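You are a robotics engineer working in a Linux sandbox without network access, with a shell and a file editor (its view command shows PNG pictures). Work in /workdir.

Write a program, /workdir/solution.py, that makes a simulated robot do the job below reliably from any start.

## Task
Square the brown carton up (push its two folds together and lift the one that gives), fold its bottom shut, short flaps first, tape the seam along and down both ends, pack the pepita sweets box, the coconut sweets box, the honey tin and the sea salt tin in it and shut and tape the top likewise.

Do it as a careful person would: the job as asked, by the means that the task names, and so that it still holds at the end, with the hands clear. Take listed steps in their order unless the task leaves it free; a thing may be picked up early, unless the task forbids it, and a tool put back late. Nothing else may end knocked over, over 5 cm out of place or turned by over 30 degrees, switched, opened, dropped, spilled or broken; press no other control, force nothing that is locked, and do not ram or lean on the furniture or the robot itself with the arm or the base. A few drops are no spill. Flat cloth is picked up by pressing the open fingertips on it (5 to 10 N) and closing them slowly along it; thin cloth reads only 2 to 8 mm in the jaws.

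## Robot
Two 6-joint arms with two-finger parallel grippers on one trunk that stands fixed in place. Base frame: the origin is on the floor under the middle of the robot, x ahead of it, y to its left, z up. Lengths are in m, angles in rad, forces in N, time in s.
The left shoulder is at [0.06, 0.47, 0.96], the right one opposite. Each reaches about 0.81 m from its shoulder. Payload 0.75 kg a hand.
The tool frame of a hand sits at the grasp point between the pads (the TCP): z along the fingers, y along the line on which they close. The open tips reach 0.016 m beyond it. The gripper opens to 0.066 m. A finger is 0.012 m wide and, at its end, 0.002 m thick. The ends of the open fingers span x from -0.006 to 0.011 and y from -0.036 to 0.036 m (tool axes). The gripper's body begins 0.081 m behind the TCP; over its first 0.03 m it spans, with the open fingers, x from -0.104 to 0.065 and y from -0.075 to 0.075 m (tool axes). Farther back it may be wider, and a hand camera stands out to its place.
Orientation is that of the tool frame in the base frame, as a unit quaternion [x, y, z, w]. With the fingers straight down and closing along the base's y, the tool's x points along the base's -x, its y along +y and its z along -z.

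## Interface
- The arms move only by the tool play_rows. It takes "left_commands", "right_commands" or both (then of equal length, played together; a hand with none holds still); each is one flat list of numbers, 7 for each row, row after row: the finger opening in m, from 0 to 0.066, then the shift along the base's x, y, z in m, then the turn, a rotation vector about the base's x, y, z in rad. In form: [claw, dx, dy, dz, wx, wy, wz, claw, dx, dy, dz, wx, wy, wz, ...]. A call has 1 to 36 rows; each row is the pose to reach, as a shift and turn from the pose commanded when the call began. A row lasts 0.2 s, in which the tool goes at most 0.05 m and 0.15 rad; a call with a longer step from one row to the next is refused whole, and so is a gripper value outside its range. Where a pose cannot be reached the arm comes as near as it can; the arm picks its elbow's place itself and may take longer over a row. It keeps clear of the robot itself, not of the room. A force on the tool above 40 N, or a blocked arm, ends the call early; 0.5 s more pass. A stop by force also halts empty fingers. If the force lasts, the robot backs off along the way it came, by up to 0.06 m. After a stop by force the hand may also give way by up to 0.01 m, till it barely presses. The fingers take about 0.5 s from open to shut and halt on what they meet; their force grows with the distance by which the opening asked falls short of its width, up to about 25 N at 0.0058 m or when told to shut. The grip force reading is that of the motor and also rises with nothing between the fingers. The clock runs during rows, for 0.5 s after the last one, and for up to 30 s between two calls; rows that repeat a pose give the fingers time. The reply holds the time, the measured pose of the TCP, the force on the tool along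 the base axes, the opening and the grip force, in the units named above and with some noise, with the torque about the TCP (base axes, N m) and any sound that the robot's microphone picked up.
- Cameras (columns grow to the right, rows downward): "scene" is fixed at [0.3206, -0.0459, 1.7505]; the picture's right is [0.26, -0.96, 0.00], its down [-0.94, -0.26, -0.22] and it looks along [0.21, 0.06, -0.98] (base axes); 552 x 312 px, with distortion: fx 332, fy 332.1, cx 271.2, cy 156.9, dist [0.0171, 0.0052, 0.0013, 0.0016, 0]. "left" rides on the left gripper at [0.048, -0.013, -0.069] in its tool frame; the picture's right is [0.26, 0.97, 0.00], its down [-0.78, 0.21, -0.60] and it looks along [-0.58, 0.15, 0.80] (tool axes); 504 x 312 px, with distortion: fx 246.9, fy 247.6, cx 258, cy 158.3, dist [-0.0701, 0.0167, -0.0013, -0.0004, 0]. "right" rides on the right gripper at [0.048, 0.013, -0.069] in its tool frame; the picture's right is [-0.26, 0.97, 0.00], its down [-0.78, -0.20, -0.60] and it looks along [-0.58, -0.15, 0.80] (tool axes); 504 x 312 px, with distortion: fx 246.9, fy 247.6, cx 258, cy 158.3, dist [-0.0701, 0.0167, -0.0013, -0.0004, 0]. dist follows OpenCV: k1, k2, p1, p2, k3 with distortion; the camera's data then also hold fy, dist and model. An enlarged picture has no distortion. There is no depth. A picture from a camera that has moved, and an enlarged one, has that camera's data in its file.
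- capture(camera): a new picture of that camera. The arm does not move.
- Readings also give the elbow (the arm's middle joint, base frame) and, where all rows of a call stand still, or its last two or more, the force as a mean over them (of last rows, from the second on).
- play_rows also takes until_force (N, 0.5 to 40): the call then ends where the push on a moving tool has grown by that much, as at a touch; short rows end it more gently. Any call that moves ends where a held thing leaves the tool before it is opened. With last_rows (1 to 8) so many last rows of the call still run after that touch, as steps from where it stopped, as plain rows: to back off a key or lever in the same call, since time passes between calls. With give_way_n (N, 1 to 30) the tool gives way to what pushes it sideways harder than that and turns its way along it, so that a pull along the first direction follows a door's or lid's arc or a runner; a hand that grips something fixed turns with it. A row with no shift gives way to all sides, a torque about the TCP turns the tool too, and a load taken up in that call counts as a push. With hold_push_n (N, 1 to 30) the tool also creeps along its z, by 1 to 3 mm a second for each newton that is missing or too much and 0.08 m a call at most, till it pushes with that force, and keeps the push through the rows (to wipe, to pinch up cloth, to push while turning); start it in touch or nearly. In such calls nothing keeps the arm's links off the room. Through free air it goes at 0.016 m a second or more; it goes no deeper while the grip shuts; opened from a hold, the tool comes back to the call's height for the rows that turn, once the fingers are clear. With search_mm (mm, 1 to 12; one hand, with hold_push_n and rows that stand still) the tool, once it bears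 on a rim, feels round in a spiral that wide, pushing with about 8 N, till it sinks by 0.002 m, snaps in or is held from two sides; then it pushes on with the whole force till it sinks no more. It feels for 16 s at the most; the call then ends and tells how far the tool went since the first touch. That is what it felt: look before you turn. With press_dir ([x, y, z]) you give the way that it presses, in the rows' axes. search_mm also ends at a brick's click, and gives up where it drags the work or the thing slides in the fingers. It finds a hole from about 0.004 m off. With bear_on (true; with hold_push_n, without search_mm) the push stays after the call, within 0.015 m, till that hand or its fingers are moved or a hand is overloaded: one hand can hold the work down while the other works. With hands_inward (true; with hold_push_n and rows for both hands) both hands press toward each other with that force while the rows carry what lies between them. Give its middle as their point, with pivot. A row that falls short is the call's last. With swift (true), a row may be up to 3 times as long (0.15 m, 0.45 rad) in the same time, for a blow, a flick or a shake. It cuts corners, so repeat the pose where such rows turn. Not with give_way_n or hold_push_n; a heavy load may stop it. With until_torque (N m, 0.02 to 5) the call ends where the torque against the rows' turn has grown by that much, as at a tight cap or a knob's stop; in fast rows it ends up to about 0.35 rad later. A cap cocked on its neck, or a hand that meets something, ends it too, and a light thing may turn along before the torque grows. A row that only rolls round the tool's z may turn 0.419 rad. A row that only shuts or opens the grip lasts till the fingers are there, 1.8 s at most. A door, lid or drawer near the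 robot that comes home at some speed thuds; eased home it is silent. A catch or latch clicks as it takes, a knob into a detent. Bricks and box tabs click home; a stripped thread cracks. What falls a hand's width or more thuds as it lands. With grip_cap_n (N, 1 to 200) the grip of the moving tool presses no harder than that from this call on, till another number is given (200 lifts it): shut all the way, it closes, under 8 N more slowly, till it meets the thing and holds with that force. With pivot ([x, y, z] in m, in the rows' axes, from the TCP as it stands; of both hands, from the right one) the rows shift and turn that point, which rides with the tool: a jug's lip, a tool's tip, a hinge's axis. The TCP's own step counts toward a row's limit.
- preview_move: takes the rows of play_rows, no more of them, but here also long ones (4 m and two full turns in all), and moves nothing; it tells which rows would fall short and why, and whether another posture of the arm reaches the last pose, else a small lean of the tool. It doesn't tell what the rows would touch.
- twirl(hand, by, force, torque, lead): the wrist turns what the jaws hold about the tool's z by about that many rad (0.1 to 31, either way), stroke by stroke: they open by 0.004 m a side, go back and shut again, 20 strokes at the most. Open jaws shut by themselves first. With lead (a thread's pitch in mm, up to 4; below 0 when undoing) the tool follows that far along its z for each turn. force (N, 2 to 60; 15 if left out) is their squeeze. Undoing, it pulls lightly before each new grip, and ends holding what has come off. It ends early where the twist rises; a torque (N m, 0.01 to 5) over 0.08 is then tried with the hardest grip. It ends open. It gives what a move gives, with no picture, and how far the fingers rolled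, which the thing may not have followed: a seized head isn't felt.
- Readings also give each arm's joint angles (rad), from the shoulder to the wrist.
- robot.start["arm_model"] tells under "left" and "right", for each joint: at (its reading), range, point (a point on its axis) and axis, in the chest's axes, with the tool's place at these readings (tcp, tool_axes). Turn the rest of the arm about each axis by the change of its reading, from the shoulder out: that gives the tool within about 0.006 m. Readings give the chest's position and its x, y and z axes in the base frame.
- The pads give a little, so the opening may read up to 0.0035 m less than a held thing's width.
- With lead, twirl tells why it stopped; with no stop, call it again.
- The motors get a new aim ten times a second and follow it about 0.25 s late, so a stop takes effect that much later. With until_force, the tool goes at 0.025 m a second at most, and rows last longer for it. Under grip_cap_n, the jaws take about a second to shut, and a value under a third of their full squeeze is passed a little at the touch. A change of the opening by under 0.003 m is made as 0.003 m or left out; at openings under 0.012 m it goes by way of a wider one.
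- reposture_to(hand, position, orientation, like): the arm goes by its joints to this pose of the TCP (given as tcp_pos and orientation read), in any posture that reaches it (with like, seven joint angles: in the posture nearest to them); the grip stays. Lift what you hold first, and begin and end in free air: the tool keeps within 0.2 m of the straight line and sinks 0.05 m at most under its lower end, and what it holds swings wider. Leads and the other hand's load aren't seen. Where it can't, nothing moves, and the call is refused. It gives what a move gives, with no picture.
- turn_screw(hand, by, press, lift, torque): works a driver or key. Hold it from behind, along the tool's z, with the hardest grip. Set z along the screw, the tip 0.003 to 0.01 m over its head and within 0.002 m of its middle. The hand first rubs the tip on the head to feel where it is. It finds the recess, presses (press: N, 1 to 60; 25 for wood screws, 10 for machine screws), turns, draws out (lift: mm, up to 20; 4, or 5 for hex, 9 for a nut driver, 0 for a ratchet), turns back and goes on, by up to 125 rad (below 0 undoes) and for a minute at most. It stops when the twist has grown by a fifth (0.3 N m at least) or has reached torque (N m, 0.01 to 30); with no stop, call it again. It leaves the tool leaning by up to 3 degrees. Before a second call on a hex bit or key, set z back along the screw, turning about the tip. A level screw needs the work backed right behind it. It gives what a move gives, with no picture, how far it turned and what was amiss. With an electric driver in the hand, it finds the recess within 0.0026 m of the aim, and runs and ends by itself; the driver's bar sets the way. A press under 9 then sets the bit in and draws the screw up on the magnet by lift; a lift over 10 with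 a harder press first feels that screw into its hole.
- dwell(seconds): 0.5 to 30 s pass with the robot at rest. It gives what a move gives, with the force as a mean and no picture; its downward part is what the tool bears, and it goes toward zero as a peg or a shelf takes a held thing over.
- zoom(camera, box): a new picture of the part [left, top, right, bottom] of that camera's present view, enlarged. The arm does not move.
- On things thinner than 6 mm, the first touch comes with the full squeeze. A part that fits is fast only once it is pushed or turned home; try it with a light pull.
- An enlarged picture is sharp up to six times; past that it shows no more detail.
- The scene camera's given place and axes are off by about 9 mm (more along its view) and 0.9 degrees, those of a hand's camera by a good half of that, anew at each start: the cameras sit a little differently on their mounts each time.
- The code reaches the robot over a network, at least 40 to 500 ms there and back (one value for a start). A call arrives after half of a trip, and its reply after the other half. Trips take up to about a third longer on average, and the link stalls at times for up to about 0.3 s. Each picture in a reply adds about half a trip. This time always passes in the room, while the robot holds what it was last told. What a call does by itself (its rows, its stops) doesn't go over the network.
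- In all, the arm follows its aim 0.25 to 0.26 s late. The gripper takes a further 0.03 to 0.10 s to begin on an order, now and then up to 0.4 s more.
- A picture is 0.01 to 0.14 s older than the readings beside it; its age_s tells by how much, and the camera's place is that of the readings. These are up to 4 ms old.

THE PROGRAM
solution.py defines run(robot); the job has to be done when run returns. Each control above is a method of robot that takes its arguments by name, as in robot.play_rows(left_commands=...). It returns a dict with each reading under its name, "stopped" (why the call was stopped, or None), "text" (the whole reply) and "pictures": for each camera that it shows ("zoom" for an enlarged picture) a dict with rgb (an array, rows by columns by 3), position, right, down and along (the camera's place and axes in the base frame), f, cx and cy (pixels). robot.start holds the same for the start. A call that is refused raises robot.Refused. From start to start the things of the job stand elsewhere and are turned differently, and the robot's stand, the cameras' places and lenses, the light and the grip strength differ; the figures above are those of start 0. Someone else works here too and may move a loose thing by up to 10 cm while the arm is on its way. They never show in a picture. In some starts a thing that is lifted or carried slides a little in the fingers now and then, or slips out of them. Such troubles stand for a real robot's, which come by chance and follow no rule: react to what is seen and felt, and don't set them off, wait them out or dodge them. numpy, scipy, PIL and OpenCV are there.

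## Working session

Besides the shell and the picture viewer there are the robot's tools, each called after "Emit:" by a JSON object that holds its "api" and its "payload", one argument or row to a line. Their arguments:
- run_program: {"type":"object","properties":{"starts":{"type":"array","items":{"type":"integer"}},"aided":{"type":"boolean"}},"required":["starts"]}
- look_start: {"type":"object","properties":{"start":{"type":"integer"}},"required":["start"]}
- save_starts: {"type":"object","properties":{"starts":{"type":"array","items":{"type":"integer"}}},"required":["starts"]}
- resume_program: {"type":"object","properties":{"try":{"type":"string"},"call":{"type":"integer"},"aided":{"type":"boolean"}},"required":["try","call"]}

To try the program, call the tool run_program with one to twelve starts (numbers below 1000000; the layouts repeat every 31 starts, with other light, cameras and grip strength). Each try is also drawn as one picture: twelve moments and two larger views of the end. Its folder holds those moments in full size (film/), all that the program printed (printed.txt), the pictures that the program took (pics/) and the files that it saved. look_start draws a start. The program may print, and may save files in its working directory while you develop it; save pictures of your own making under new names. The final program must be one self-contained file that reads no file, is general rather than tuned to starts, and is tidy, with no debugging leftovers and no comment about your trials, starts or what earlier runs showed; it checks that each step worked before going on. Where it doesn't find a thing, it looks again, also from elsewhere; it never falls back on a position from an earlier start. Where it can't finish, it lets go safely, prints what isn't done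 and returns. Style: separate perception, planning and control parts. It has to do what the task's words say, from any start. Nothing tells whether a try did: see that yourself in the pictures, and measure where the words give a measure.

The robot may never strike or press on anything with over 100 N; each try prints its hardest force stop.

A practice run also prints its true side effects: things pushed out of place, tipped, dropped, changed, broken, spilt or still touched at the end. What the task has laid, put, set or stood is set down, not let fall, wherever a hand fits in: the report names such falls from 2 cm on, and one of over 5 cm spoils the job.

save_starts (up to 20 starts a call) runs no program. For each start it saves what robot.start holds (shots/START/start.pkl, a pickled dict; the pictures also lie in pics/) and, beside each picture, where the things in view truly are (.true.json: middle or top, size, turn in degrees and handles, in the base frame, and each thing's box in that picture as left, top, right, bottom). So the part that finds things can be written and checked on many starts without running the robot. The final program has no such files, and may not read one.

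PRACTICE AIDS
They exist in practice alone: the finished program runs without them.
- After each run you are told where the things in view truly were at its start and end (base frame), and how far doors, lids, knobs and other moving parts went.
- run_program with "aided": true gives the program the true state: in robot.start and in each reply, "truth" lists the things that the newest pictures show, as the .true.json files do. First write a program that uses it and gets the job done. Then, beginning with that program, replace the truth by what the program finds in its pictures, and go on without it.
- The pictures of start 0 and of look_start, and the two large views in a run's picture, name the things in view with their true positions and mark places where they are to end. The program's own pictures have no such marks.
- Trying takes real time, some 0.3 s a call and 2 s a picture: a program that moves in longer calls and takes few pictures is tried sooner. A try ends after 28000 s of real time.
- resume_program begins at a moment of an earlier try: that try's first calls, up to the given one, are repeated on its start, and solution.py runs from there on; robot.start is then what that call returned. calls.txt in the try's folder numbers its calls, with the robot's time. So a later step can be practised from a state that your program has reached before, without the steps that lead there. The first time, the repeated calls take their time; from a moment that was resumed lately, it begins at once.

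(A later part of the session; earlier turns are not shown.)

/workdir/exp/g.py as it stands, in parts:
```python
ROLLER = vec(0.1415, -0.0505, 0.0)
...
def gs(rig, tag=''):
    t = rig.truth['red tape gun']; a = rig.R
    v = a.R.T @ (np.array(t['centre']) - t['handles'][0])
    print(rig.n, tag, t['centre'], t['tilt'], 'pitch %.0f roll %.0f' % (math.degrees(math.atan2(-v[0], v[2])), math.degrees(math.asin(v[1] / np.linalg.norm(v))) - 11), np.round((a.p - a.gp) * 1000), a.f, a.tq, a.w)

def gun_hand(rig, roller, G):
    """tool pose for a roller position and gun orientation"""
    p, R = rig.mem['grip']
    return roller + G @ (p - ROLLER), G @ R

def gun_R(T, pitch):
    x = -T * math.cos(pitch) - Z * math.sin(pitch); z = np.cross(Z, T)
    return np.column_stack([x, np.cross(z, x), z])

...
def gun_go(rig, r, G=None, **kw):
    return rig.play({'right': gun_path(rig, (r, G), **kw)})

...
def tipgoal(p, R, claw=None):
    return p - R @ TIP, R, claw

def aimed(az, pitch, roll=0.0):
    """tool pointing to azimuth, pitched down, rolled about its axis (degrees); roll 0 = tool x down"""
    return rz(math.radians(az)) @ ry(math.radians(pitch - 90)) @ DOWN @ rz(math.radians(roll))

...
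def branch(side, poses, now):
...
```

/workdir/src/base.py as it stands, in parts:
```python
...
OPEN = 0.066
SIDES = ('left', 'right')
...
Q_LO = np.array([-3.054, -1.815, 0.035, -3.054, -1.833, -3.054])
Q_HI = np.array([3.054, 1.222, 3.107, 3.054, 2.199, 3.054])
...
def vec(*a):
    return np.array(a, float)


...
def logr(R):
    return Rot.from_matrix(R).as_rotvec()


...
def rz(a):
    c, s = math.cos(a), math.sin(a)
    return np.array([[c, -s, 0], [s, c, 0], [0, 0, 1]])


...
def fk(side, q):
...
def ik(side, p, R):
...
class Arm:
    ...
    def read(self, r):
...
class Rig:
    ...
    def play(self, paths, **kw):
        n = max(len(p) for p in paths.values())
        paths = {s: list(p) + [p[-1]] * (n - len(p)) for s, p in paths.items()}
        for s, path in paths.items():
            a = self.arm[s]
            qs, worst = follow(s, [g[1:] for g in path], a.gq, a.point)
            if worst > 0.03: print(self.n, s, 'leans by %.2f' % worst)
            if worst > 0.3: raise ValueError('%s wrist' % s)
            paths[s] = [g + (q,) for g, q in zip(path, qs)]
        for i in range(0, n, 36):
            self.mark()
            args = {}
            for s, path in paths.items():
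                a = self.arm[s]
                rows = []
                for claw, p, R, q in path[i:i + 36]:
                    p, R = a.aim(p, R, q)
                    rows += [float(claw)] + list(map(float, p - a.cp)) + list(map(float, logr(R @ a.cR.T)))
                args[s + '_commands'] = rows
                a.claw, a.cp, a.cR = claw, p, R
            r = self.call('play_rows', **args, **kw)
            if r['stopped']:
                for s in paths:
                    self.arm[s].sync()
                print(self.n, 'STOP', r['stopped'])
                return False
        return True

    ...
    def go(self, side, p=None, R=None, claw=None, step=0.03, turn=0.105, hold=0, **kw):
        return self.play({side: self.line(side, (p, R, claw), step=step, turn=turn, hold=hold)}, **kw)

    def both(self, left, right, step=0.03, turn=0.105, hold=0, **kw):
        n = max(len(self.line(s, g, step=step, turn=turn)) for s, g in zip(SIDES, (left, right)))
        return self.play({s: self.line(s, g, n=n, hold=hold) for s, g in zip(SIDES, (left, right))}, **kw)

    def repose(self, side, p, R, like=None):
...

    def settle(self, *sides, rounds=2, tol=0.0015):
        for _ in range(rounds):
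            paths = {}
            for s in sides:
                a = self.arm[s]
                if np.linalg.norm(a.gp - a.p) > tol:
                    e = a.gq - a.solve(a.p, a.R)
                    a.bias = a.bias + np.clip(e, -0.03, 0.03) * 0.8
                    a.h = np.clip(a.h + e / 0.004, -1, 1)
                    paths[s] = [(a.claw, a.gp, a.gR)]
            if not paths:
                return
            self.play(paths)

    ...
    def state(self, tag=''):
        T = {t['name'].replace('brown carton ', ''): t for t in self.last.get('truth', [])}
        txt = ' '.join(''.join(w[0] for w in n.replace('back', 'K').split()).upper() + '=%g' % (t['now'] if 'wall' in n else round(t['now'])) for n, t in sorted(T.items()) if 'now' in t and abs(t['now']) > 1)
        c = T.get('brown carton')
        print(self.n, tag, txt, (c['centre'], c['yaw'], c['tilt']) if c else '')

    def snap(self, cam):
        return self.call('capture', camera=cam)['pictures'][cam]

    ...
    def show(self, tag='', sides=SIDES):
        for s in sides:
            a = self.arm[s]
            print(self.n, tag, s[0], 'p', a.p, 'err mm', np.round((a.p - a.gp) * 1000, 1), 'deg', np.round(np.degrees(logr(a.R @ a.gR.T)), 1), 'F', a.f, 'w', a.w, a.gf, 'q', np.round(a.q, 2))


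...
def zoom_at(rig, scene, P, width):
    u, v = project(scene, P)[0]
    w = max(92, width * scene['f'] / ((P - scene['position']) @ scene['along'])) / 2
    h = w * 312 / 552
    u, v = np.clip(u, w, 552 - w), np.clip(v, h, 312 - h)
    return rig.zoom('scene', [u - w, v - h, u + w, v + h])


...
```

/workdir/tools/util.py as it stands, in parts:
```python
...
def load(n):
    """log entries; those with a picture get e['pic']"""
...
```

Emit:
{"api": "resume_program", "payload": {
  "try": "042_start3",
  "call": 220,
  "aided": true
}}

```text
start 3: the program ran to its end; ended at 389 s after 27 calls; force stops 0; side effects: pc gun on the floor; picture: runs/044_start3/film.png
truly, at the start (base frame, m): brown carton middle [0.478, -0.071, 0.732], turned -83.0 degrees; pepita sweets box middle [0.519, 0.236, 0.753], turned 77.0 degrees; brown carton inside top [0.434, -0.077, 0.803], turned -83.0 degrees; coconut sweets box middle [0.63, 0.325, 0.758], turned 85.0 degrees; honey tin middle [0.614, 0.221, 0.759], turned 81.0 degrees; sea salt tin middle [0.535, 0.339, 0.759], turned 81.0 degrees; brown carton front bottom flap middle [0.392, -0.082, 0.732], turned to 0.0 degrees (shut 90.0, open 0.0); brown carton back bottom flap middle [0.409, -0.221, 0.741], turned to 0.0 degrees (shut 90.0, open 0.0); brown carton left bottom flap middle [0.392, -0.052, 0.738], turned to 0.0 degrees (shut 90.0, open 0.0); brown carton back wall middle [0.495, -0.21, 0.741], turned to 178.0 degrees (shut 90.0, open 0.0); brown carton left wall middle [0.474, -0.041, 0.738], turned to 2.0 degrees (shut 90.0, open 0.0); brown carton left top flap middle [0.556, -0.031, 0.738], turned to 0.0 degrees (shut 90.0, open 0.0); brown carton front top flap middle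 [0.564, -0.061, 0.732], turned to 0.0 degrees (shut 90.0, open 0.0); brown carton back top flap middle [0.581, -0.2, 0.741], turned to 0.0 degrees (shut 90.0, open 0.0); parts board middle [0.574, 0.278, 0.734], turned 81.0 degrees; red tape gun middle [0.572, -0.459, 0.759], turned 6.0 degrees
truly, at the end (base frame, m): brown carton middle [0.506, -0.165, 0.834], turned 95.0 degrees; pepita sweets box middle [0.519, 0.236, 0.753], turned 77.0 degrees; brown carton inside top [0.456, -0.097, 0.832], turned 95.0 degrees; coconut sweets box middle [0.63, 0.325, 0.758], turned 85.0 degrees; honey tin middle [0.614, 0.221, 0.759], turned 81.0 degrees; sea salt tin middle [0.535, 0.339, 0.759], turned 81.0 degrees; brown carton back wall middle [0.494, -0.022, 0.833], turned to 91.7 degrees (shut 90.0, open 0.0); brown carton front bottom flap middle [0.451, -0.133, 0.833], turned to 88.0 degrees (shut 90.0, open 0.0); brown carton right wall middle [0.5, -0.09, 0.935], turned to 88.3 degrees (shut 90.0, open 0.0); brown carton right bottom flap middle [0.453, -0.094, 0.9], turned to 90.0 degrees (shut 90.0, open 0.0); brown carton back bottom flap middle [0.447, -0.061, 0.834], turned to 90.3 degrees (shut 90.0, open 0.0); brown carton front top flap middle [0.592, -0.158, 0.834], turned to -0.3 degrees (shut 90.0, open 0.0); brown carton back top flap middle [0.58, -0.016, 0.833], turned to 1.3 degrees (shut 90.0, open 0.0); brown carton right top flap middle [0.582, -0.084, 0.935], turned to 0.0 degrees (shut 90.0, open 0.0); brown carton left bottom flap middle [0.454, -0.1, 0.767], turned to 90.0 degrees (shut 90.0, open 0.0); brown carton left wall middle [0.5, -0.096, 0.732], turned to 88.3 degrees (shut 90.0, open 0.0)
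truly, parts that move: brown carton front bottom flap turns from 90 (shut) to 0 (open) degrees: 0 at the start, 0 to 88 on the way, 88 at the end; brown carton back bottom flap turns from 90 (shut) to 0 (open) degrees: 0 at the start, 0 to 90.3 on the way, 90.3 at the end; brown carton left bottom flap turns from 90 (shut) to 0 (open) degrees: 0 at the start, 0 to 90 on the way, 90 at the end; brown carton back wall turns from 90 (shut) to 0 (open) degrees: 178 at the start, 91.7 to 178 on the way, 91.7 at the end; brown carton left wall turns from 90 (shut) to 0 (open) degrees: 2 at the start, 2 to 88.3 on the way, 88.3 at the end; brown carton left top flap turns from 90 (shut) to 0 (open) degrees: 0 at the start, 0 to 0.1 on the way, 0.1 at the end; brown carton front top flap turns from 90 (shut) to 0 (open) degrees: 0 at the start, -0.3 to 0 on the way, -0.3 at the end; brown carton back top flap turns from 90 (shut) to 0 (open) degrees: 0 at the start, -3.8 to 1.9 on the way, 1.3 at the end
221 right leans by 0.07
223  [0.265, -0.182, 1.083] 92 pitch 54 roll -3 [-305.  293.  299.] [ 0.3  1.3 -3.5] [-0.04  0.23 -0.07] 0.0224
224  [0.264, -0.182, 1.082] 92 pitch 55 roll -4 [-306.  292.  330.] [-0.1  0.9 -2.6] [-0.06  0.24 -0.01] 0.0224
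225  [0.264, -0.182, 1.082] 92 pitch 54 roll -3 [-307.  290.  328.] [ 0.   0.  -0.3] [ 0.01 -0.01 -0.05] 0.0502
225 right leans by 0.07
226  [0.264, -0.182, 1.082] 92 pitch 55 roll -11 [-306.  284.  337.] [-4.2  2.  -1.3] [-0.25 -0.56 -0.13] 0.0502
230  [0.416, -0.006, 0.851] [0.0, 0.0, 1.0] 91.7 [-1.4  1.2  0.8] [-1.8 -0.3  0.8]
231  [0.417, -0.004, 0.851] [0.0, 0.0, 1.0] 91.7 [-1.8  4.4  2.5] [-1.6 -4.3  0.9]
233  [0.427, -0.002, 0.848] [-0.8, -0.01, -0.6] 91.7 [ 1.6 -1.3 -2.1] [ 2.  -0.1 -1.1]
235 60 [0.433, -0.003, 0.842] [-0.73, -0.02, -0.68] 91.7 [ 0.3  1.6 -1. ] [-0.1 -2.1 -1.2]
237 120 [0.433, -0.002, 0.847] [-0.83, -0.02, -0.56] 91.7 [-1.   3.9  0. ] [-1.  -3.1  1.5]
239 180 [0.432, -0.001, 0.85] [-0.85, -0.02, -0.53] 91.7 [-2.7  1.7  0.1] [-1.4 -1.4  0.7]
241  [0.463, -0.025, 0.843] [-0.91, -0.04, -0.41] 91.7 [-2.7  2.8  1.7] [-0.6 -1.8  2.5]
243  [0.494, -0.022, 0.833] [-1.0, -0.08, 0.0] 91.7 [-1.6  2.1  1.8] [-1.2  0.1  1.2]
245  [0.494, -0.022, 0.833] [-1.0, -0.08, 0.0] 91.7 [ 1.6 -0.9 -3.3] [ 1.3 -0.1 -1.8]
246  KBF=90 KTF=1 KW=91.7 FBF=88 LBF=90 LW=88.3 RBF=90 RW=88.3 ([0.506, -0.165, 0.834], 95.0, 92)
```

View /workdir/runs/044_start3/film.png

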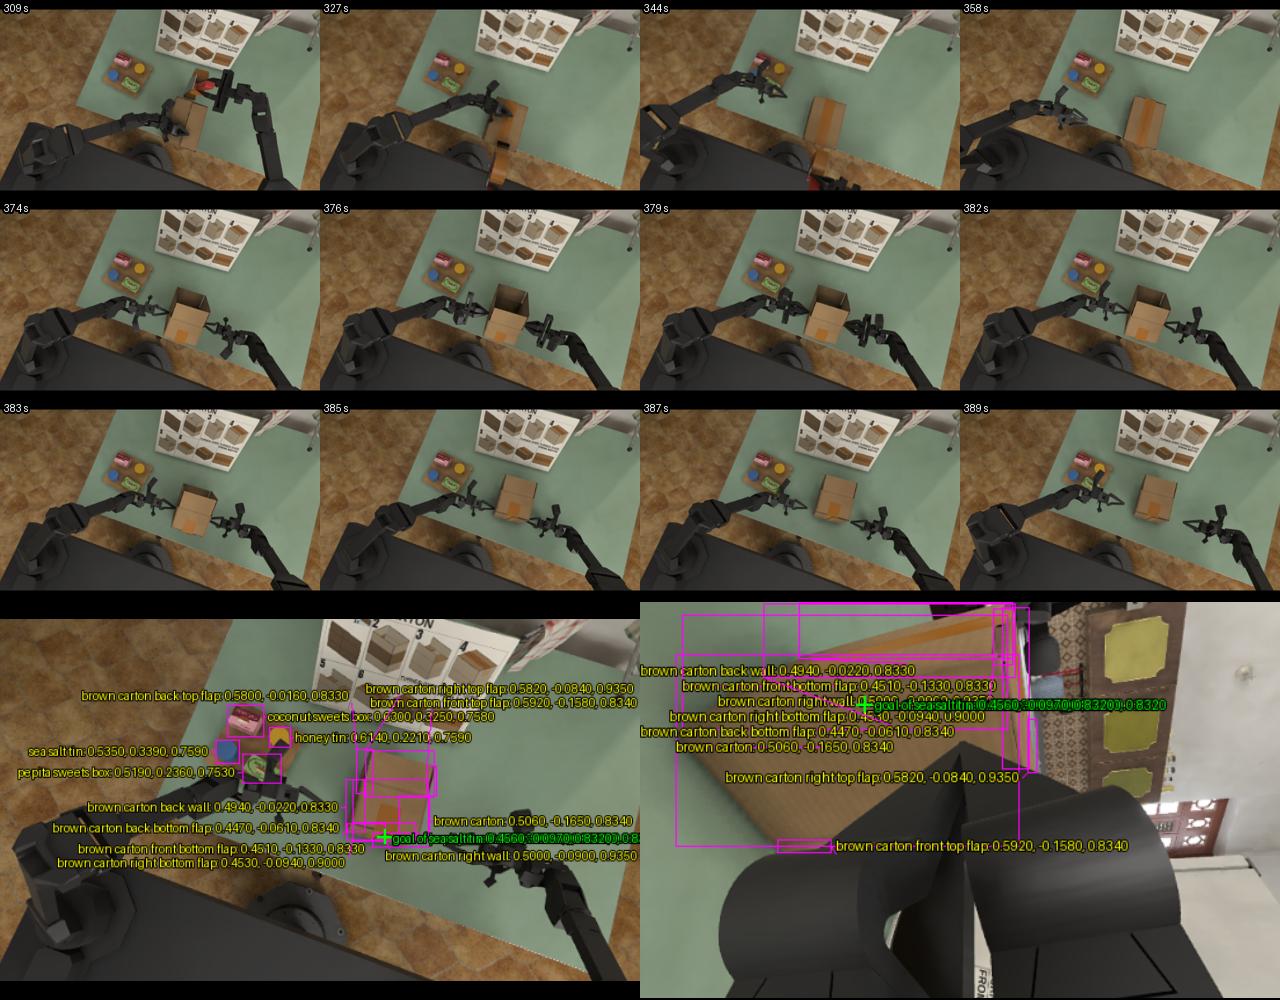

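```bash
cd /workdir && cat tools/util.py && python3 -c "
import pickle
log=pickle.load(open('runs/044_start3/log.pkl','rb'))
for e in log[:8]:
    print(e['n'],e['name'],e.get('heard'),e.get('stopped'),e.get('right_tcp_pos'),e.get('right_wrist_force'),e.get('right_ft_torque'),e.get('right_grip_width'))
for e in log[8:12]:
    print(e['n'],e['name'],e.get('heard'),e.get('stopped'),e.get('right_tcp_pos'),e.get('right_wrist_force'),e.get('right_ft_torque'),e.get('right_grip_width'),[ (t['centre'],t['tilt']) for t in e.get('truth',[]) if 'gun' in t['name']])
"
```

```text
import glob, json, pickle, os
RESUME=None
exec(open('/workdir/src/base.py').read())
def rundir(n): return glob.glob('/workdir/runs/%03d_*' % n)[0]
def load(n):
    """log entries; those with a picture get e['pic']"""
    d = rundir(n)
    log = pickle.load(open(d + '/log.pkl', 'rb'))
    files = [f for f in sorted(glob.glob(d + '/pics/*.png'), key=lambda f: int(os.path.basename(f).split('_')[0])) if '/000_' not in f]
    es = [e for e in log[1:] if e['cams']]
    files = files[len(files) - len(es):] if len(files) >= len(es) else files
    rd = log[0]
    for e in log:
        if 'left_tcp_pos' in e: rd = e
        e['rd'] = rd
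    for e, f in zip(es, files):
        e['pic'] = dict(list(e['cams'].values())[0]); e['file'] = f
        e['pic']['rgb'] = cv2.imread(f)[:, :, ::-1].copy()
    return log
def pose(e, s):
    return np.array(e['rd'][s + '_tcp_pos']), Rot.from_quat(e['rd'][s + '_orientation']).as_matrix()
def ortho(pic, o, u, v, ur, vr, res=0.0004, grid=0.01):
    """resample the picture on a plane, with a grid"""
    U, V = np.meshgrid(np.arange(ur[0], ur[1], res), np.arange(vr[1], vr[0], -res))
    uv = project(pic, o + U.reshape(-1, 1) * u + V.reshape(-1, 1) * v).astype(np.float32)
    im = cv2.remap(pic['rgb'], uv[:, 0].reshape(U.shape), uv[:, 1].reshape(U.shape), cv2.INTER_CUBIC)
    im = np.clip(255 * (im / 255.) ** 0.65, 0, 255).astype(np.uint8)
    if grid:
        g = im.copy()
        for k in range(math.ceil(ur[0] / grid), int(ur[1] / grid) + 1):
            x = int(round((k * grid - ur[0]) / res)); cv2.line(g, (x, 0), (x, im.shape[0]), (255, 0, 0) if k % 5 == 0 else (0, 255, 255))
            if k % 2 == 0: cv2.putText(im, '%d' % round(k * grid * 1000), (x - 8, 10), 0, 0.33, (255, 255, 0))
        for k in range(math.ceil(vr[0] / grid), int(vr[1] / grid) + 1):
            y = int(round((vr[1] - k * grid) / res)); cv2.line(g, (0, y), (im.shape[1], y), (255, 0, 0) if k % 5 == 0 else (0, 255, 255))
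            if k % 2 == 0: cv2.putText(im, '%d' % round(k * grid * 1000), (0, y + 3), 0, 0.33, (255, 255, 0))
        im = cv2.addWeighted(im, 0.75, g, 0.25, 0)
    return im
def save(path, *ims, axis=1):
    n = max(i.shape[1 - axis] for i in ims)
    ims = [np.pad(i, [(0, n - i.shape[0]) if axis == 1 else (0, 4), (0, 4) if axis == 1 else (0, n - i.shape[1]), (0, 0)]) for i in ims]
    cv2.imwrite(path, np.concatenate(ims, axis)[:, :, ::-1])
220 start None None [0.1964, -0.099, 1.0047] [0.4, 1.4, -2.6] [-0.03, 0.18, 0.0] 0.0224
221 play_rows None None [0.1963, -0.0991, 1.0046] [0.8, 2.2, -3.3] [-0.02, 0.13, 0.0] 0.0224
222 play_rows None None [0.2235, -0.188, 1.0869] [0.6, 1.1, -3.1] [-0.04, 0.26, -0.06] 0.0224
223 play_rows None None [0.2238, -0.189, 1.086] [0.3, 1.3, -3.5] [-0.04, 0.23, -0.07] 0.0224
224 play_rows None None [0.2234, -0.1892, 1.0854] [-0.1, 0.9, -2.6] [-0.06, 0.24, -0.01] 0.0224
225 play_rows thud None [0.222, -0.1918, 1.0825] [0.0, 0.0, -0.3] [0.01, -0.01, -0.05] 0.0502
226 play_rows thud, thud None [0.2228, -0.1973, 1.2418] [-4.2, 2.0, -1.3] [-0.25, -0.56, -0.13] 0.0502
227 capture None None None None None None
228 reposture_to None None [0.2232, -0.1978, 1.243] [-5.7, 2.2, -1.1] [-0.24, -0.52, -0.15] 0.0502 []
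229 reposture_to None None [0.4238, -0.2067, 0.9063] [-2.7, 0.4, 0.8] [-0.04, -0.01, -0.05] 0.0502 []
230 play_rows None None [0.423, -0.192, 0.8244] [-1.8, -0.3, 0.8] [0.01, -0.01, 0.05] 0.0 []
231 play_rows None None [0.4225, -0.1617, 0.8261] [-1.6, -4.3, 0.9] [0.02, -0.01, 0.09] 0.0 []
```

```bash
cd /workdir && python3 -c "
import pickle
log=pickle.load(open('runs/044_start3/log.pkl','rb'))
for e in log[1:5]:
    print(e['n'],e['name'],e['text'][:900]); print(e['right_joint angles']); print([k for k in e if k not in log[0]])
"
```

```text
221 play_rows t: 349.2
left_tcp_pos: [0.323, 0.1597, 0.9444]
left_orientation: [0.047, 0.797, -0.599, 0.062]
left_wrist_force: [2.1, -1.2, -1.8]
left_ft_torque: [0.03, -0.04, 0.05]
left_grip_width: 0.0656
left_grip_force: 0.0
left_joint angles: [0.435, 0.171, 0.0, 2.363, 1.81, 1.073, -1.121]
left_elbow: [0.1602, 0.4238, 1.2451]
right_tcp_pos: [0.1963, -0.0991, 1.0046]
right_orientation: [0.521, 0.703, 0.462, -0.145]
right_wrist_force: [0.8, 2.2, -3.3]
right_ft_torque: [-0.02, 0.13, 0.0]
right_grip_width: 0.0224
right_grip_force: 33.5
right_joint angles: [1.203, -0.3, 0.0, 2.409, 0.942, 0.037, 1.552]
right_elbow: [0.0489, -0.5001, 1.264]
left joints allow a turn about the tool's z of: [1.92, -4.189]
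chest position: [0.0, 0.0, 0.9599]
chest axes: [[1.0, 0.0, 0.0], [0.0, 1.0, 0.0], [0.0, 0.0, 1.0]]
[1.203, -0.3, 0.0, 2.409, 0.942, 0.037, 1.552]
["left joints allow a turn about the tool's z of"]
222 play_rows t: 352.7
left_tcp_pos: [0.3223, 0.1601, 0.9442]
left_orientation: [0.048, 0.797, -0.599, 0.061]
left_wrist_force: [1.6, -1.4, -1.7]
left_ft_torque: [0.0, -0.02, 0.05]
left_grip_width: 0.0656
left_grip_force: 0.0
left_joint angles: [0.435, 0.169, 0.0, 2.365, 1.805, 1.075, -1.119]
left_elbow: [0.159, 0.4239, 1.246]
right_tcp_pos: [0.2235, -0.188, 1.0869]
right_orientation: [0.396, 0.696, 0.599, 0.014]
right_wrist_force: [0.6, 1.1, -3.1]
right_ft_torque: [-0.04, 0.26, -0.06]
right_grip_width: 0.0224
right_grip_force: 33.3
right_joint angles: [1.066, -0.726, 0.0, 2.569, 1.937, -0.037, 0.136]
right_elbow: [-0.0151, -0.6051, 1.224]
right hand out of reach, approached as far as the arm can: row 14 (row 14: the arm can't take that pose from this posture; short by 0.009 m and 0.017 rad)
right joints allow a turn about the tool's z of: [4.014, -3.491]
chest position: [0.0, 0.0, 0.9599]
chest axes:
[1.066, -0.726, 0.0, 2.569, 1.937, -0.037, 0.136]
['right hand out of reach, approached as far as the arm can', "right joints allow a turn about the tool's z of"]
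223 play_rows t: 353.5
left_tcp_pos: [0.3222, 0.1602, 0.9442]
left_orientation: [0.048, 0.797, -0.599, 0.061]
left_wrist_force: [0.9, -1.0, -2.0]
left_ft_torque: [0.03, -0.02, 0.03]
left_grip_width: 0.0656
left_grip_force: 0.0
left_joint angles: [0.435, 0.169, 0.0, 2.365, 1.805, 1.075, -1.119]
left_elbow: [0.159, 0.4239, 1.246]
right_tcp_pos: [0.2238, -0.189, 1.086]
right_orientation: [0.398, 0.695, 0.598, 0.013]
right_wrist_force: [0.3, 1.3, -3.5]
right_ft_torque: [-0.04, 0.23, -0.07]
right_grip_width: 0.0224
right_grip_force: 33.0
right_joint angles: [1.063, -0.728, 0.0, 2.573, 1.967, -0.035, 0.11]
right_elbow: [-0.0151, -0.6058, 1.2241]
right hand out of reach, approached as far as the arm can: row 1 (row 1: the arm can't take that pose from this posture; short by 0.021 m and 0.087 rad)
right joints allow a turn about the tool's z of: [4.014, -3.316]
chest position: [0.0, 0.0, 0.9599]
chest axes: [
[1.063, -0.728, 0.0, 2.573, 1.967, -0.035, 0.11]
['right hand out of reach, approached as far as the arm can', "right joints allow a turn about the tool's z of"]
224 play_rows t: 354.3
left_tcp_pos: [0.3221, 0.1602, 0.9442]
left_orientation: [0.048, 0.797, -0.599, 0.061]
left_wrist_force: [1.0, -0.9, -1.6]
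left_ft_torque: [0.01, -0.01, 0.02]
left_grip_width: 0.0656
left_grip_force: 0.0
left_joint angles: [0.435, 0.169, 0.0, 2.367, 1.805, 1.075, -1.119]
left_elbow: [0.159, 0.4239, 1.246]
right_tcp_pos: [0.2234, -0.1892, 1.0854]
right_orientation: [0.396, 0.696, 0.598, 0.013]
right_wrist_force: [-0.1, 0.9, -2.6]
right_ft_torque: [-0.06, 0.24, -0.01]
right_grip_width: 0.0224
right_grip_force: 33.5
right_joint angles: [1.061, -0.73, 0.0, 2.574, 1.99, -0.03, 0.084]
right_elbow: [-0.016, -0.6059, 1.2231]
right hand out of reach, approached as far as the arm can: row 1 (row 1: the arm can't take that pose from this posture; short by 0.011 m and 0.017 rad)
right joints allow a turn about the tool's z of: [4.014, -3.491]
chest position: [0.0, 0.0, 0.9599]
chest axes: [
[1.061, -0.73, 0.0, 2.574, 1.99, -0.03, 0.084]
['right hand out of reach, approached as far as the arm can', "right joints allow a turn about the tool's z of"]
```

```bash
cd /workdir && ls -l --time-style=full-iso runs | awk '{print $6,$7,$9}' | cut -c1-19,30- ; tail -3 runs/044_start3/calls.txt | cut -c1-200
```

```text
  
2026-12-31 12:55:44 002_start4
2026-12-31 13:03:38 003_start8
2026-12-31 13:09:13 004_start15
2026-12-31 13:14:30 005_start15
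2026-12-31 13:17:02 006_start15
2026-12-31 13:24:34 007_start15
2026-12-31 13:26:25 008_start17
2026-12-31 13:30:31 009_start17
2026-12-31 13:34:53 010_start15
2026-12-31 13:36:06 011_start3
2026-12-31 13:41:59 012_start3
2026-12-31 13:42:08 012_start9
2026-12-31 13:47:41 013_start3
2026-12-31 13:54:19 014_start3
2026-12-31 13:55:54 015_start3
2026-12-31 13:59:34 016_start3
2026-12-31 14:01:38 017_start3
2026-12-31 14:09:59 018_start3
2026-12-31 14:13:38 019_start3
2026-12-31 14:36:02 020_start3
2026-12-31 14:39:09 021_start3
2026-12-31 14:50:29 022_start3
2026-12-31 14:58:31 023_start3
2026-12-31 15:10:08 024_start3
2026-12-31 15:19:39 025_start3
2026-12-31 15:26:12 026_start3
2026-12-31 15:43:24 027_start3
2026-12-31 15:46:48 028_start3
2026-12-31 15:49:12 029_start3
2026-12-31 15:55:21 030_start3
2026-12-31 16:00:59 031_start3
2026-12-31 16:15:07 032_start3
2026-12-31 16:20:41 033_start3
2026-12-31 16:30:05 034_start3
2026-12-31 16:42:32 035_start3
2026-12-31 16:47:05 036_start3
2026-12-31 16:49:49 037_start3
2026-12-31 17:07:23 038_start3
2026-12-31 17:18:09 039_start3
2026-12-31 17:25:05 040_start3
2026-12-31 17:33:27 041_start3
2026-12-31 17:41:40 042_start3
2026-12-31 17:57:14 043_start3
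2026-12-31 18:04:01 044_start3
245 387.1 s capture
246 388.7 s play_rows
247 388.8 s zoom
```

```bash
cd /workdir
cat exp/e16.py exp/e17.py exp/e20.py exp/e12.py exp/e11.py exp/e4.py
```

```text
def main(rig):
    sc = rig.mem['sc']
    t = rig.truth['inside']; c, C = np.array(t['top']), rz(math.radians(t['yaw'])); c[2] = 0.9035
    rig.mem['c'] = c, C
    R = C @ aimed(-90, 24, 90)
    if (R[:, 0] @ X) > 0: R = C @ aimed(-90, 24, -90)
    def left(a, dz=0.0):
        t = math.radians(a)
        return tipgoal(c + C @ vec(-0.05, 0.072 - 0.07 * math.sin(t) - 0.025, 0.07 * math.cos(t) + dz), R, 0.0)
    def right(a, dz=0.0, r=0.045):
        t = math.radians(a)
        return tipgoal(c + C @ vec(0.04, -0.072 + r * math.sin(t), r * math.cos(t) + dz), C @ aimed(90, 50), 0.04)
    rig.repose('left', left(36, 0.04)[0], R)
    rig.both(left(36, 0.015), right(36, 0.03))
    rig.both(left(45), right(70), step=0.008); rig.state()
    rig.both(left(55), right(90, -0.012), step=0.008); rig.state(rig.R.f)
    rig.both(left(70), right(90, -0.015), step=0.008); rig.state(rig.L.f)
    rig.both(left(90, -0.03), right(90, -0.015), step=0.008); rig.state(rig.L.f)
    rig.go('right', rig.R.gp + vec(0, -0.04, 0.08)); rig.state(rig.L.f)
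    g, G, h = gunframe(rig)
    rig.mem['gun0'] = g, G, h
    gp, gR = vec(-0.045, -0.018, -0.002), ry(-0.55) @ DOWN
    p, R = g + G @ gp, G @ gR
    rig.repose('right', p + Z * 0.2, R, vec(0, 0, 1.5, 0, 1, 0))
    rig.go('right', p + Z * 0.08, R, 0.05); rig.settle('right')
    rig.go('right', p, step=0.012); rig.settle('right')
    rig.mem['grip'] = gp, gR = gp, ry(-0.663) @ DOWN
    rig.go('right', p, G @ ry(-0.7) @ DOWN); rig.show('', ['right'])
    rig.go('right', claw=0.0, hold=3)
    rig.R.load = (0.45, gR.T @ (vec(0.02, 0, 0) - gp))
    rig.go('right', p + Z * 0.02, G @ gR, turn=0.05); rig.go('right', p + Z * 0.15, step=0.015); gs(rig)
    T = -C[:, 0]
    gun_go(rig, c + C @ vec(0.2, -0.28, 0.0), gun_R(T, 1.0))
    gun_go(rig, c + C @ vec(0.16, -0.15, -0.03), gun_R(T, 1.0))
    gun_go(rig, c + C @ vec(0.14, 0, -0.055), gun_R(T, 1.4)); gs(rig); gst(rig)
    zoom_at(rig, sc, c, 0.5)

def main(rig):
    sc = rig.mem['sc']; c, C = rig.mem['c']; T = -C[:, 0]
    rig.R.point = rig.mem['grip'][1].T @ (ROLLER - rig.mem['grip'][0])
    def to(*gs, step=0.008):
        rig.play({'right': gun_path(rig, *[(c + C @ vec(x, -0.015, z), gun_R(T, math.radians(pitch))) for x, z, pitch in gs], step=step, turn=0.06)}); gst(rig)
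    to((0.125, -0.065, 80), (0.092, -0.065, 80))
    to((0.092, -0.005, 80))
    to((0.07, -0.004, 75), (0.03, -0.005, 65))
    p = rig.L.gp.copy()
    rig.go('left', p + Z * 0.04); rig.go('left', p + C @ vec(0, 0.09, 0.04))
    to((-0.04, -0.005, 50), (-0.095, -0.005, 25))
    rig.go('left', p + C @ vec(0.085, 0.09, 0.04)); rig.go('left', p + C @ vec(0.085, 0, 0.04)); rig.go('left', p + C @ vec(0.085, 0.005, -0.005), step=0.008)
    to((-0.11, -0.012, 25), (-0.11, -0.02, 25))
    to((-0.092, -0.02, 25))
    to((-0.092, -0.055, 25))
    for pitch in (40, 50, 60, 70):
        to((-0.095, -0.055, pitch))
    to((-0.095, -0.065, 70))
    to((-0.095, -0.075, 70))
    to((-0.15, -0.075, 60))
    rig.go('left', rig.L.gp + Z * 0.06); rig.go('left', rig.L.gp + vec(0, 0.2, 0.02))
    look(rig, 'left', vec(0.22, 0.1, 0.92), vec(0.3, -0.09, 0.86))

def overfold(rig, name, w, hold=1.0):
    c, C = centre(rig); C = C @ rz(-math.pi / 2)
    h = np.array(rig.truth[name]['pivot'])
    d = C[:, 0] * np.sign((c - h) @ C[:, 0])
    R = C @ aimed(90, 60)
    def at(u, z, w):
        return tipgoal(h + d * (u - w / 2) + C @ vec(0.001, 0.035, z), R, w)
    rig.go('right', rig.R.gp + Z * (1.0 - rig.R.gp[2]))
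    rig.repose('right', at(0.035, 0.085, 0.06)[0], R)
    rig.go('right', *at(0.035, 0.06, 0.06))
    rig.go('right', *at(0.035, -0.024, 0.06), step=0.01)
    goal, w = w, 0.036
    for i in range(8):
        rig.go('right', *at(w - 0.002, -0.024 - 0.001 * max(0, i - 3), w), step=0.005, hold=1)
        if rig.truth[name]['now'] > goal - 2: break
        if i < 3: w -= 0.0035
    rig.call('dwell', seconds=hold)
    print(rig.R.f, rig.R.w, rig.R.gf, rig.R.p, end=' '); rig.state('held %g' % w)
    rig.go('right', *at(0.035, -0.015, 0.06)); rig.go('right', *at(0.035, 0.085, 0.06)); rig.state('free')

def longs(rig):
    c, C = centre(rig); C = C @ rz(-math.pi / 2)
    def flaps(a, r=0.055):
        t = math.radians(a)
        y, z = 0.072 - r * math.sin(t) + 0.003 * math.cos(t), 0.0505 + r * math.cos(t) + 0.003 * math.sin(t)
        return tipgoal(c + C @ vec(0, y, z), C @ aimed(-90, np.clip(a, 8, 50)), 0.055), tipgoal(c + C @ vec(0, -y, z), C @ aimed(90, np.clip(a, 8, 50)), 0.055)
    l, r = flaps(-30)
    l0 = rig.L.gp, rig.L.gR
    rig.repose('right', r[0] + Z * 0.08, r[1], branch('right', [flaps(a)[1] for a in (-30, 30, 60, 90)], rig.R.q))
    rig.both((l[0] + Z * 0.06,) + l[1:], (r[0] + Z * 0.06,) + r[1:])
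    rig.both(l, r)
    ok = True
    for a in (0, 15, 30, 45):
        rig.both(*flaps(a, 0.055 if a < 50 else 0.045), step=0.008)
        if a in (30, 45): print(a, rig.L.f, rig.R.f, end=' '); rig.state()
        if a == 45 and rig.truth['back bottom flap']['now'] + rig.truth['front bottom flap']['now'] < 45: ok = False; break
    rig.both(*flaps(10)); rig.both(l, r); rig.state('released')
    rig.both(l0, (r[0] + Z * 0.08,))
    return ok

def main(rig):
    for goal in (128, 134, 139):
        overfold(rig, 'right bottom flap', goal, 20); overfold(rig, 'left bottom flap', goal, 20)
        if longs(rig): return

def main(rig):
    sc = rig.mem['sc']
    c, C = centre(rig)
    rig.both((rig.L.gp + vec(-0.03, 0.08, 0.15),), (rig.R.gp + vec(-0.1, -0.03, 0.03),))
    g, RG = vec(-0.095, -0.102, 0.01), aimed(0, 18)
    def hand(a, back=0.0, claw=0.0):
        t = math.radians(a)
        m = vec(c[0] - 0.04 * a / 90, c[1] - 0.02 * a / 90, 0.73 + 0.121 * math.sin(t) + 0.0735 * math.cos(t))
        return tipgoal(m + C @ ry(t) @ (g - RG[:, 2] * back), C @ ry(t) @ RG, claw)
    p, R, _ = hand(0, 0.06)
    rig.repose('right', p + Z * 0.03, R, branch('right', [hand(a) for a in range(0, 91, 5)], rig.R.q)); rig.go('right', *hand(0, 0.05, 0.04)); rig.settle('right'); rig.go('right', *hand(0, 0, 0.04), step=0.012)
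    rig.go('right', claw=0.0, hold=2); rig.show('', ['right']); rig.state()
    for k in range(6):
        rig.play({'right': [(0.0,) + hand(a)[:2] for a in np.linspace(k, k + 1, 5)[1:] * 15]}); print(rig.R.f, end=''); rig.state()
    zoom_at(rig, sc, c, 0.7); rig.state()
    rig.go('right', claw=0.03, hold=2); rig.go('right', rig.R.gp + Z * 0.04, C @ DOWN); rig.state()
    c, C = centre(rig)
    def flaps(a, r=0.05, pitch=50):
        t = math.radians(a)
        y, z = 0.102 - r * math.sin(t) + 0.004 * math.cos(t), 0.047 + r * math.cos(t) + 0.004 * math.sin(t)
        return tipgoal(c + C @ vec(0, y, z), C @ aimed(-90, pitch), 0.0), tipgoal(c + C @ vec(0, -y, z), C @ aimed(90, pitch), 0.0)
    l, r = flaps(-30, pitch=40)
    rig.both((l[0] + Z * 0.05,) + l[1:], (r[0] + Z * 0.05,) + r[1:])
    rig.both(l, r); rig.settle(*SIDES)
    for a in (15, 45, 75, 45, 15):
        rig.both(*flaps(a, pitch=45), step=0.008); print(a, rig.L.f, rig.R.f, end=''); rig.state()
    zoom_at(rig, sc, c, 0.7); rig.state()

def main(rig):
    sc = rig.mem['sc']
    c, C = frame(rig)
    pl, RL, pr = rig.L.gp.copy(), rig.L.gR, rig.R.gp.copy()
    def at(a, press=0):
        t = math.radians(a)
        rig.both((pl + C @ vec(0, math.cos(t) - 1, math.sin(t)) * 0.2, rotv(C[:, 0] * -min(t, 0.3)) @ RL), (pr + C @ vec(0, -0.012, 0),), step=0.012)
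        print(rig.L.f, rig.R.f, end=' '); rig.state(a)
    for a in (10, 20, 30, 40, 50): at(a)
    zoom_at(rig, sc, c, 0.7)
    rig.call('dwell', seconds=3); print(rig.L.f, rig.R.f)
    for a in (40, 30, 20, 10, 0): at(a)
    for i in range(3):
        rig.go('right', rig.R.gp - rig.R.gR[:, 2] * 0.015, step=0.008); print(rig.R.f, end=' '); rig.state()
    rig.go('left', rig.L.gp - rig.L.gR[:, 2] * 0.03, step=0.008); rig.state()
    rig.call('dwell', seconds=5); rig.state()
    zoom_at(rig, sc, c, 0.7)

def frame(rig):
    t = rig.truth['brown carton']
    c = np.array(t['centre']); c[2] = 0.73
    return c, rz(math.radians(t['yaw'] + 90))

def main(rig):
    sc = rig.mem['sc']
    for s in SIDES: rig.repose(s, rig.arm[s].p + Z * 0.01, DOWN)
    c, C = frame(rig)
    RL = C @ tool(vec(0.0, -0.64, -0.77), x=-X)
    RR = C @ tool(vec(0.0, 0.6, -0.8), x=-X)
    pl = c + C @ vec(-0.03, 0.12, 0.025); pr = c + C @ vec(-0.03, -0.258, 0.025)
    rig.both((pl + Z * 0.1, RL, 0.0), (pr + Z * 0.1, RR, 0.0))
    rig.both((pl,), (pr,)); rig.show()
    pl = rig.touch('left', -Z); pr0 = rig.touch('right', -Z); rig.show()
    rig.go('left', pl + Z * 0.002); rig.settle('left', tol=0.0007)
    for h in (0.007, 0.005):
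        pr = pr0 + Z * h
        rig.go('right', pr); rig.settle('right', tol=0.0007); rig.show()
        for i in range(9):
            rig.go('right', rig.R.gp + C @ Y * 0.008 + Z * (pr[2] - rig.R.p[2]) * 0.5)
            if rig.R.f[1] < -27 or (rig.R.p - pr)[1] > 0.04: break
        print(h, rig.L.f, rig.L.p, rig.R.f, rig.R.p, end=' '); rig.state()
        rig.zoom('right', [200, 70, 320, 144]); rig.zoom('left', [200, 70, 320, 144])
        rig.go('right', rig.R.gp + Z * 0.025, step=0.004, hold=5); print(rig.R.f, rig.R.p, end=' '); rig.state()
        rig.zoom('right', [200, 70, 320, 144])
        if rig.truth['left wall']['now'] > 3: break
        rig.go('right', rig.R.gp - Z * 0.025, step=0.01)
        rig.go('right', pr)
    zoom_at(rig, sc, c, 0.7); rig.state()
```

```bash
cd /workdir && python3 - <<'EOF'
s=open('src/base.py').read()
s=s.replace("""            a = self.arm[s]
            qs, worst = follow""","""            a = self.arm[s]
            if len(path[0]) == 4: continue
            qs, worst = follow""")
s=s.replace("""            if r['stopped']:
                for s in paths:""","""            if any('out of reach' in k for k in r):
                raise ValueError([v for k, v in r.items() if 'out of reach' in k])
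            if r['stopped']:
                for s in paths:""")
s=s.replace("""    def settle(self""","""    def joints(self, side, *qs):
        a = self.arm[side]; q0, rows = a.gq, []
        for q1 in qs:
            for n in range(1, 100):
                seg = [q0 + (q1 - q0) * i / n for i in range(n + 1)]
                P = [fk(side, q)[:2] for q in seg]
                if abs(q1 - q0).max() / n < 0.2 and all(np.linalg.norm(u[0] - v[0]) < 0.035 and np.linalg.norm(logr(u[1] @ v[1].T)) < 0.12 for u, v in zip(P, P[1:])): break
            rows += [(a.claw,) + g + (q,) for g, q in zip(P[1:], seg[1:])]; q0 = q1
        return self.play({side: rows})

    def settle(self""")
open('src/base.py','w').write(s)
EOF
cat > exp/e22.py <<'EOF'

def cs(rig, tag=''):
    rig.snap('scene') if 'inside' not in [t['name'].replace('brown carton ', '') for t in rig.last['truth']] else None
    T = rig.truth
    print(rig.n, tag, T['back wall']['centre'], T['back wall']['axis'], rig.L.f, rig.R.f, np.round((rig.L.p - rig.L.gp) * 1000), np.round((rig.R.p - rig.R.gp) * 1000))

def near(side, p, R, q):
    return min([v for v in ik(side, p, R) if (v > Q_LO).all() and (v < Q_HI).all()], key=lambda v: abs(v - q).sum())

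def main(rig):
    sc = rig.mem['sc']; c, C = rig.mem['c']; T = -C[:, 0]
    rig.go('left', rig.L.gp + vec(0.05, 0.12, 0.05))
    g, G, h = rig.mem['gun0']
    r0 = g + G @ ROLLER
    q1 = near('right', *gun_hand(rig, c + C @ vec(-0.15, -0.015, 0.03), gun_R(T, 0.3)), rig.R.gq)
    q3 = near('right', *gun_hand(rig, r0 + Z * 0.02, G), vec(0, 0, 1.5, 0, 0, 0))
    q2 = q3 + vec(0, -0.4, 0, 0, 0, 0)
    print(rig.R.gq, q1, q2, q3)
    rig.joints('right', q1, q2); gs(rig); rig.show('', ['right'])
    rig.joints('right', q3); gs(rig)
    gun_go(rig, r0 - Z * 0.002, step=0.006); gs(rig)
    rig.R.load = None
    rig.go('right', claw=0.05, hold=2); gs(rig)
    rig.joints('right', q2); gs(rig)
    rig.snap('scene')
    t = rig.truth['inside']; c, C = np.array(t['top']), rz(math.radians(t['yaw'])); c[2] = 0.9035 - 0.065
    def hands(c, gap, turn, pitch=8):
        return tipgoal(c + C @ vec(0, 0.0738 + gap, 0), C @ aimed(-90, 8, 180), 0.0), tipgoal(c + C @ vec(0, -0.0738 - gap, 0), C @ aimed(90, pitch, SG * turn), OPEN)
    SG = 1
    for s, k in zip(SIDES, (0, 1)):
        q = branch(s, [hands(c + Z * 0.08, 0.04, 0)[k]] + [hands(c + Z * 0.05, 0, a)[k] for a in range(0, 181, 10)], rig.arm[s].q); print(q)
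        rig.repose(s, *hands(c + Z * 0.08, 0.04, 0)[k][:2], q)
    rig.both(*hands(c, 0.025, 0)); rig.settle(*SIDES); cs(rig)
    o = -0.014
    rig.both(*hands(c, o, 0), step=0.006); cs(rig)
    rig.both(*hands(c + Z * 0.065, o, 0, 0), step=0.012); cs(rig)
    for a in (60, 120, 180):
        rig.both(*hands(c + Z * 0.065, o, a, 0)); cs(rig, a)
    c1 = vec(0.45, -0.12, 0.795)
    rig.both(*hands(c1 + Z * 0.03, o, 180), step=0.012); cs(rig)
    rig.both(*hands(c1 - Z * 0.002, o, 180), step=0.008); cs(rig)
    rig.both(*hands(c1, 0.03, 180), step=0.008); cs(rig)
    rig.both(*hands(c1 + Z * 0.12, 0.05, 180)); rig.state()
    zoom_at(rig, sc, c1, 0.6)
EOF
tools/mk exp/e22.py exp/g.py 42:220 && tools/dry 42:220 v | cut -c1-200
```

```text
[ 1.2023 -0.3065  2.4066  0.75    0.0424  1.7437] [ 1.9372 -0.1776  2.5228  1.2641 -1.0203  1.0442] [-0.0704  0.1043  2.1112 -0.696  -0.168   0.5505] [-0.0704  0.5043  2.1112 -0.696  -0.168   0.5505]
223  [0.228, -0.097, 0.981] 86 pitch -25 roll -13 [ 4. -2.  4.] [-0.2  1.4 -3. ] [-0.01  0.15  0.01] 0.0
223  r p [ 0.567  -0.4863  0.9778] err mm [ 3.7 -2.3  3.8] deg [-0.2 -0.7 -0. ] F [-0.2  1.4 -3. ] w 0.0 32.6 q [-0.08  0.11  2.1  -0.7  -0.17  0.55]
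224  [0.228, -0.097, 0.981] 86 pitch -2 roll -17 [ 4. -2.  1.] [-0.2  1.4 -3. ] [-0.01  0.15  0.01] 0.0
225  [0.228, -0.097, 0.981] 86 pitch -3 roll -17 [ 5. -2.  2.] [-0.2  1.4 -3. ] [-0.01  0.15  0.01] 0.0
226  [0.228, -0.097, 0.981] 86 pitch -2 roll -17 [ 1. -2. -3.] [-0.2  1.4 -3. ] [-0.01  0.15  0.01] 0.05
227  [0.228, -0.097, 0.981] 86 pitch -25 roll -13 [-2. -3.  2.] [-0.2  1.4 -3. ] [-0.01  0.15  0.01] 0.05
[0.5844 0.5716 1.8915 2.0231 1.0627 0.6065]
[ 0.171   0.5303  1.9578  1.5655  1.3987 -2.4806]
233  [0.416, -0.006, 0.851] [0.0, 0.0, 1.0] [ 1.4 -1.2 -1.6] [-0.2  1.4 -3. ] [-2. -2. -6.] [-0.  2. -5.]
234  [0.416, -0.006, 0.851] [0.0, 0.0, 1.0] [ 1.4 -1.2 -1.6] [-0.2  1.4 -3. ] [-1. -2. -5.] [-0.  2. -5.]
235  [0.416, -0.006, 0.851] [0.0, 0.0, 1.0] [ 1.4 -1.2 -1.6] [-0.2  1.4 -3. ] [-3. -1.  2.] [ 1. -2.  3.]
236 60 [0.416, -0.006, 0.851] [0.0, 0.0, 1.0] [ 1.4 -1.2 -1.6] [-0.2  1.4 -3. ] [-3. -1.  2.] [ 3. -1. -2.]
237 120 [0.416, -0.006, 0.851] [0.0, 0.0, 1.0] [ 1.4 -1.2 -1.6] [-0.2  1.4 -3. ] [-3. -1.  2.] [ 3. -1. -3.]
238 180 [0.416, -0.006, 0.851] [0.0, 0.0, 1.0] [ 1.4 -1.2 -1.6] [-0.2  1.4 -3. ] [-3. -1.  2.] [-1. -2. -5.]
239  [0.416, -0.006, 0.851] [0.0, 0.0, 1.0] [ 1.4 -1.2 -1.6] [-0.2  1.4 -3. ] [-2. -2. -5.] [ 2. -2. -4.]
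240  [0.416, -0.006, 0.851] [0.0, 0.0, 1.0] [ 1.4 -1.2 -1.6] [-0.2  1.4 -3. ] [-2. -2. -4.] [ 2. -2. -3.]
241  [0.416, -0.006, 0.851] [0.0, 0.0, 1.0] [ 1.4 -1.2 -1.6] [-0.2  1.4 -3. ] [1. 2. 4.] [-0. -2.  3.]
242  KBF=90 KTF=2 KW=91.7 FBF=88 LBF=90 LW=88.3 RBF=90 RW=88.3 ([0.423, -0.15, 0.851], 4.0, 90)
dry ok: 23 calls, 43 s
```

```bash
cd /workdir && sed -i "s/    q1 = near('right'.*/    q1 = rig.R.gq + vec(0, -0.25, 0, 0, 0, 0)/" exp/e22.py && tools/mk exp/e22.py exp/g.py 42:220 && tools/dry 42:220 | cut -c1-200
```

```text
dry ok: 22 calls, 40 s
```

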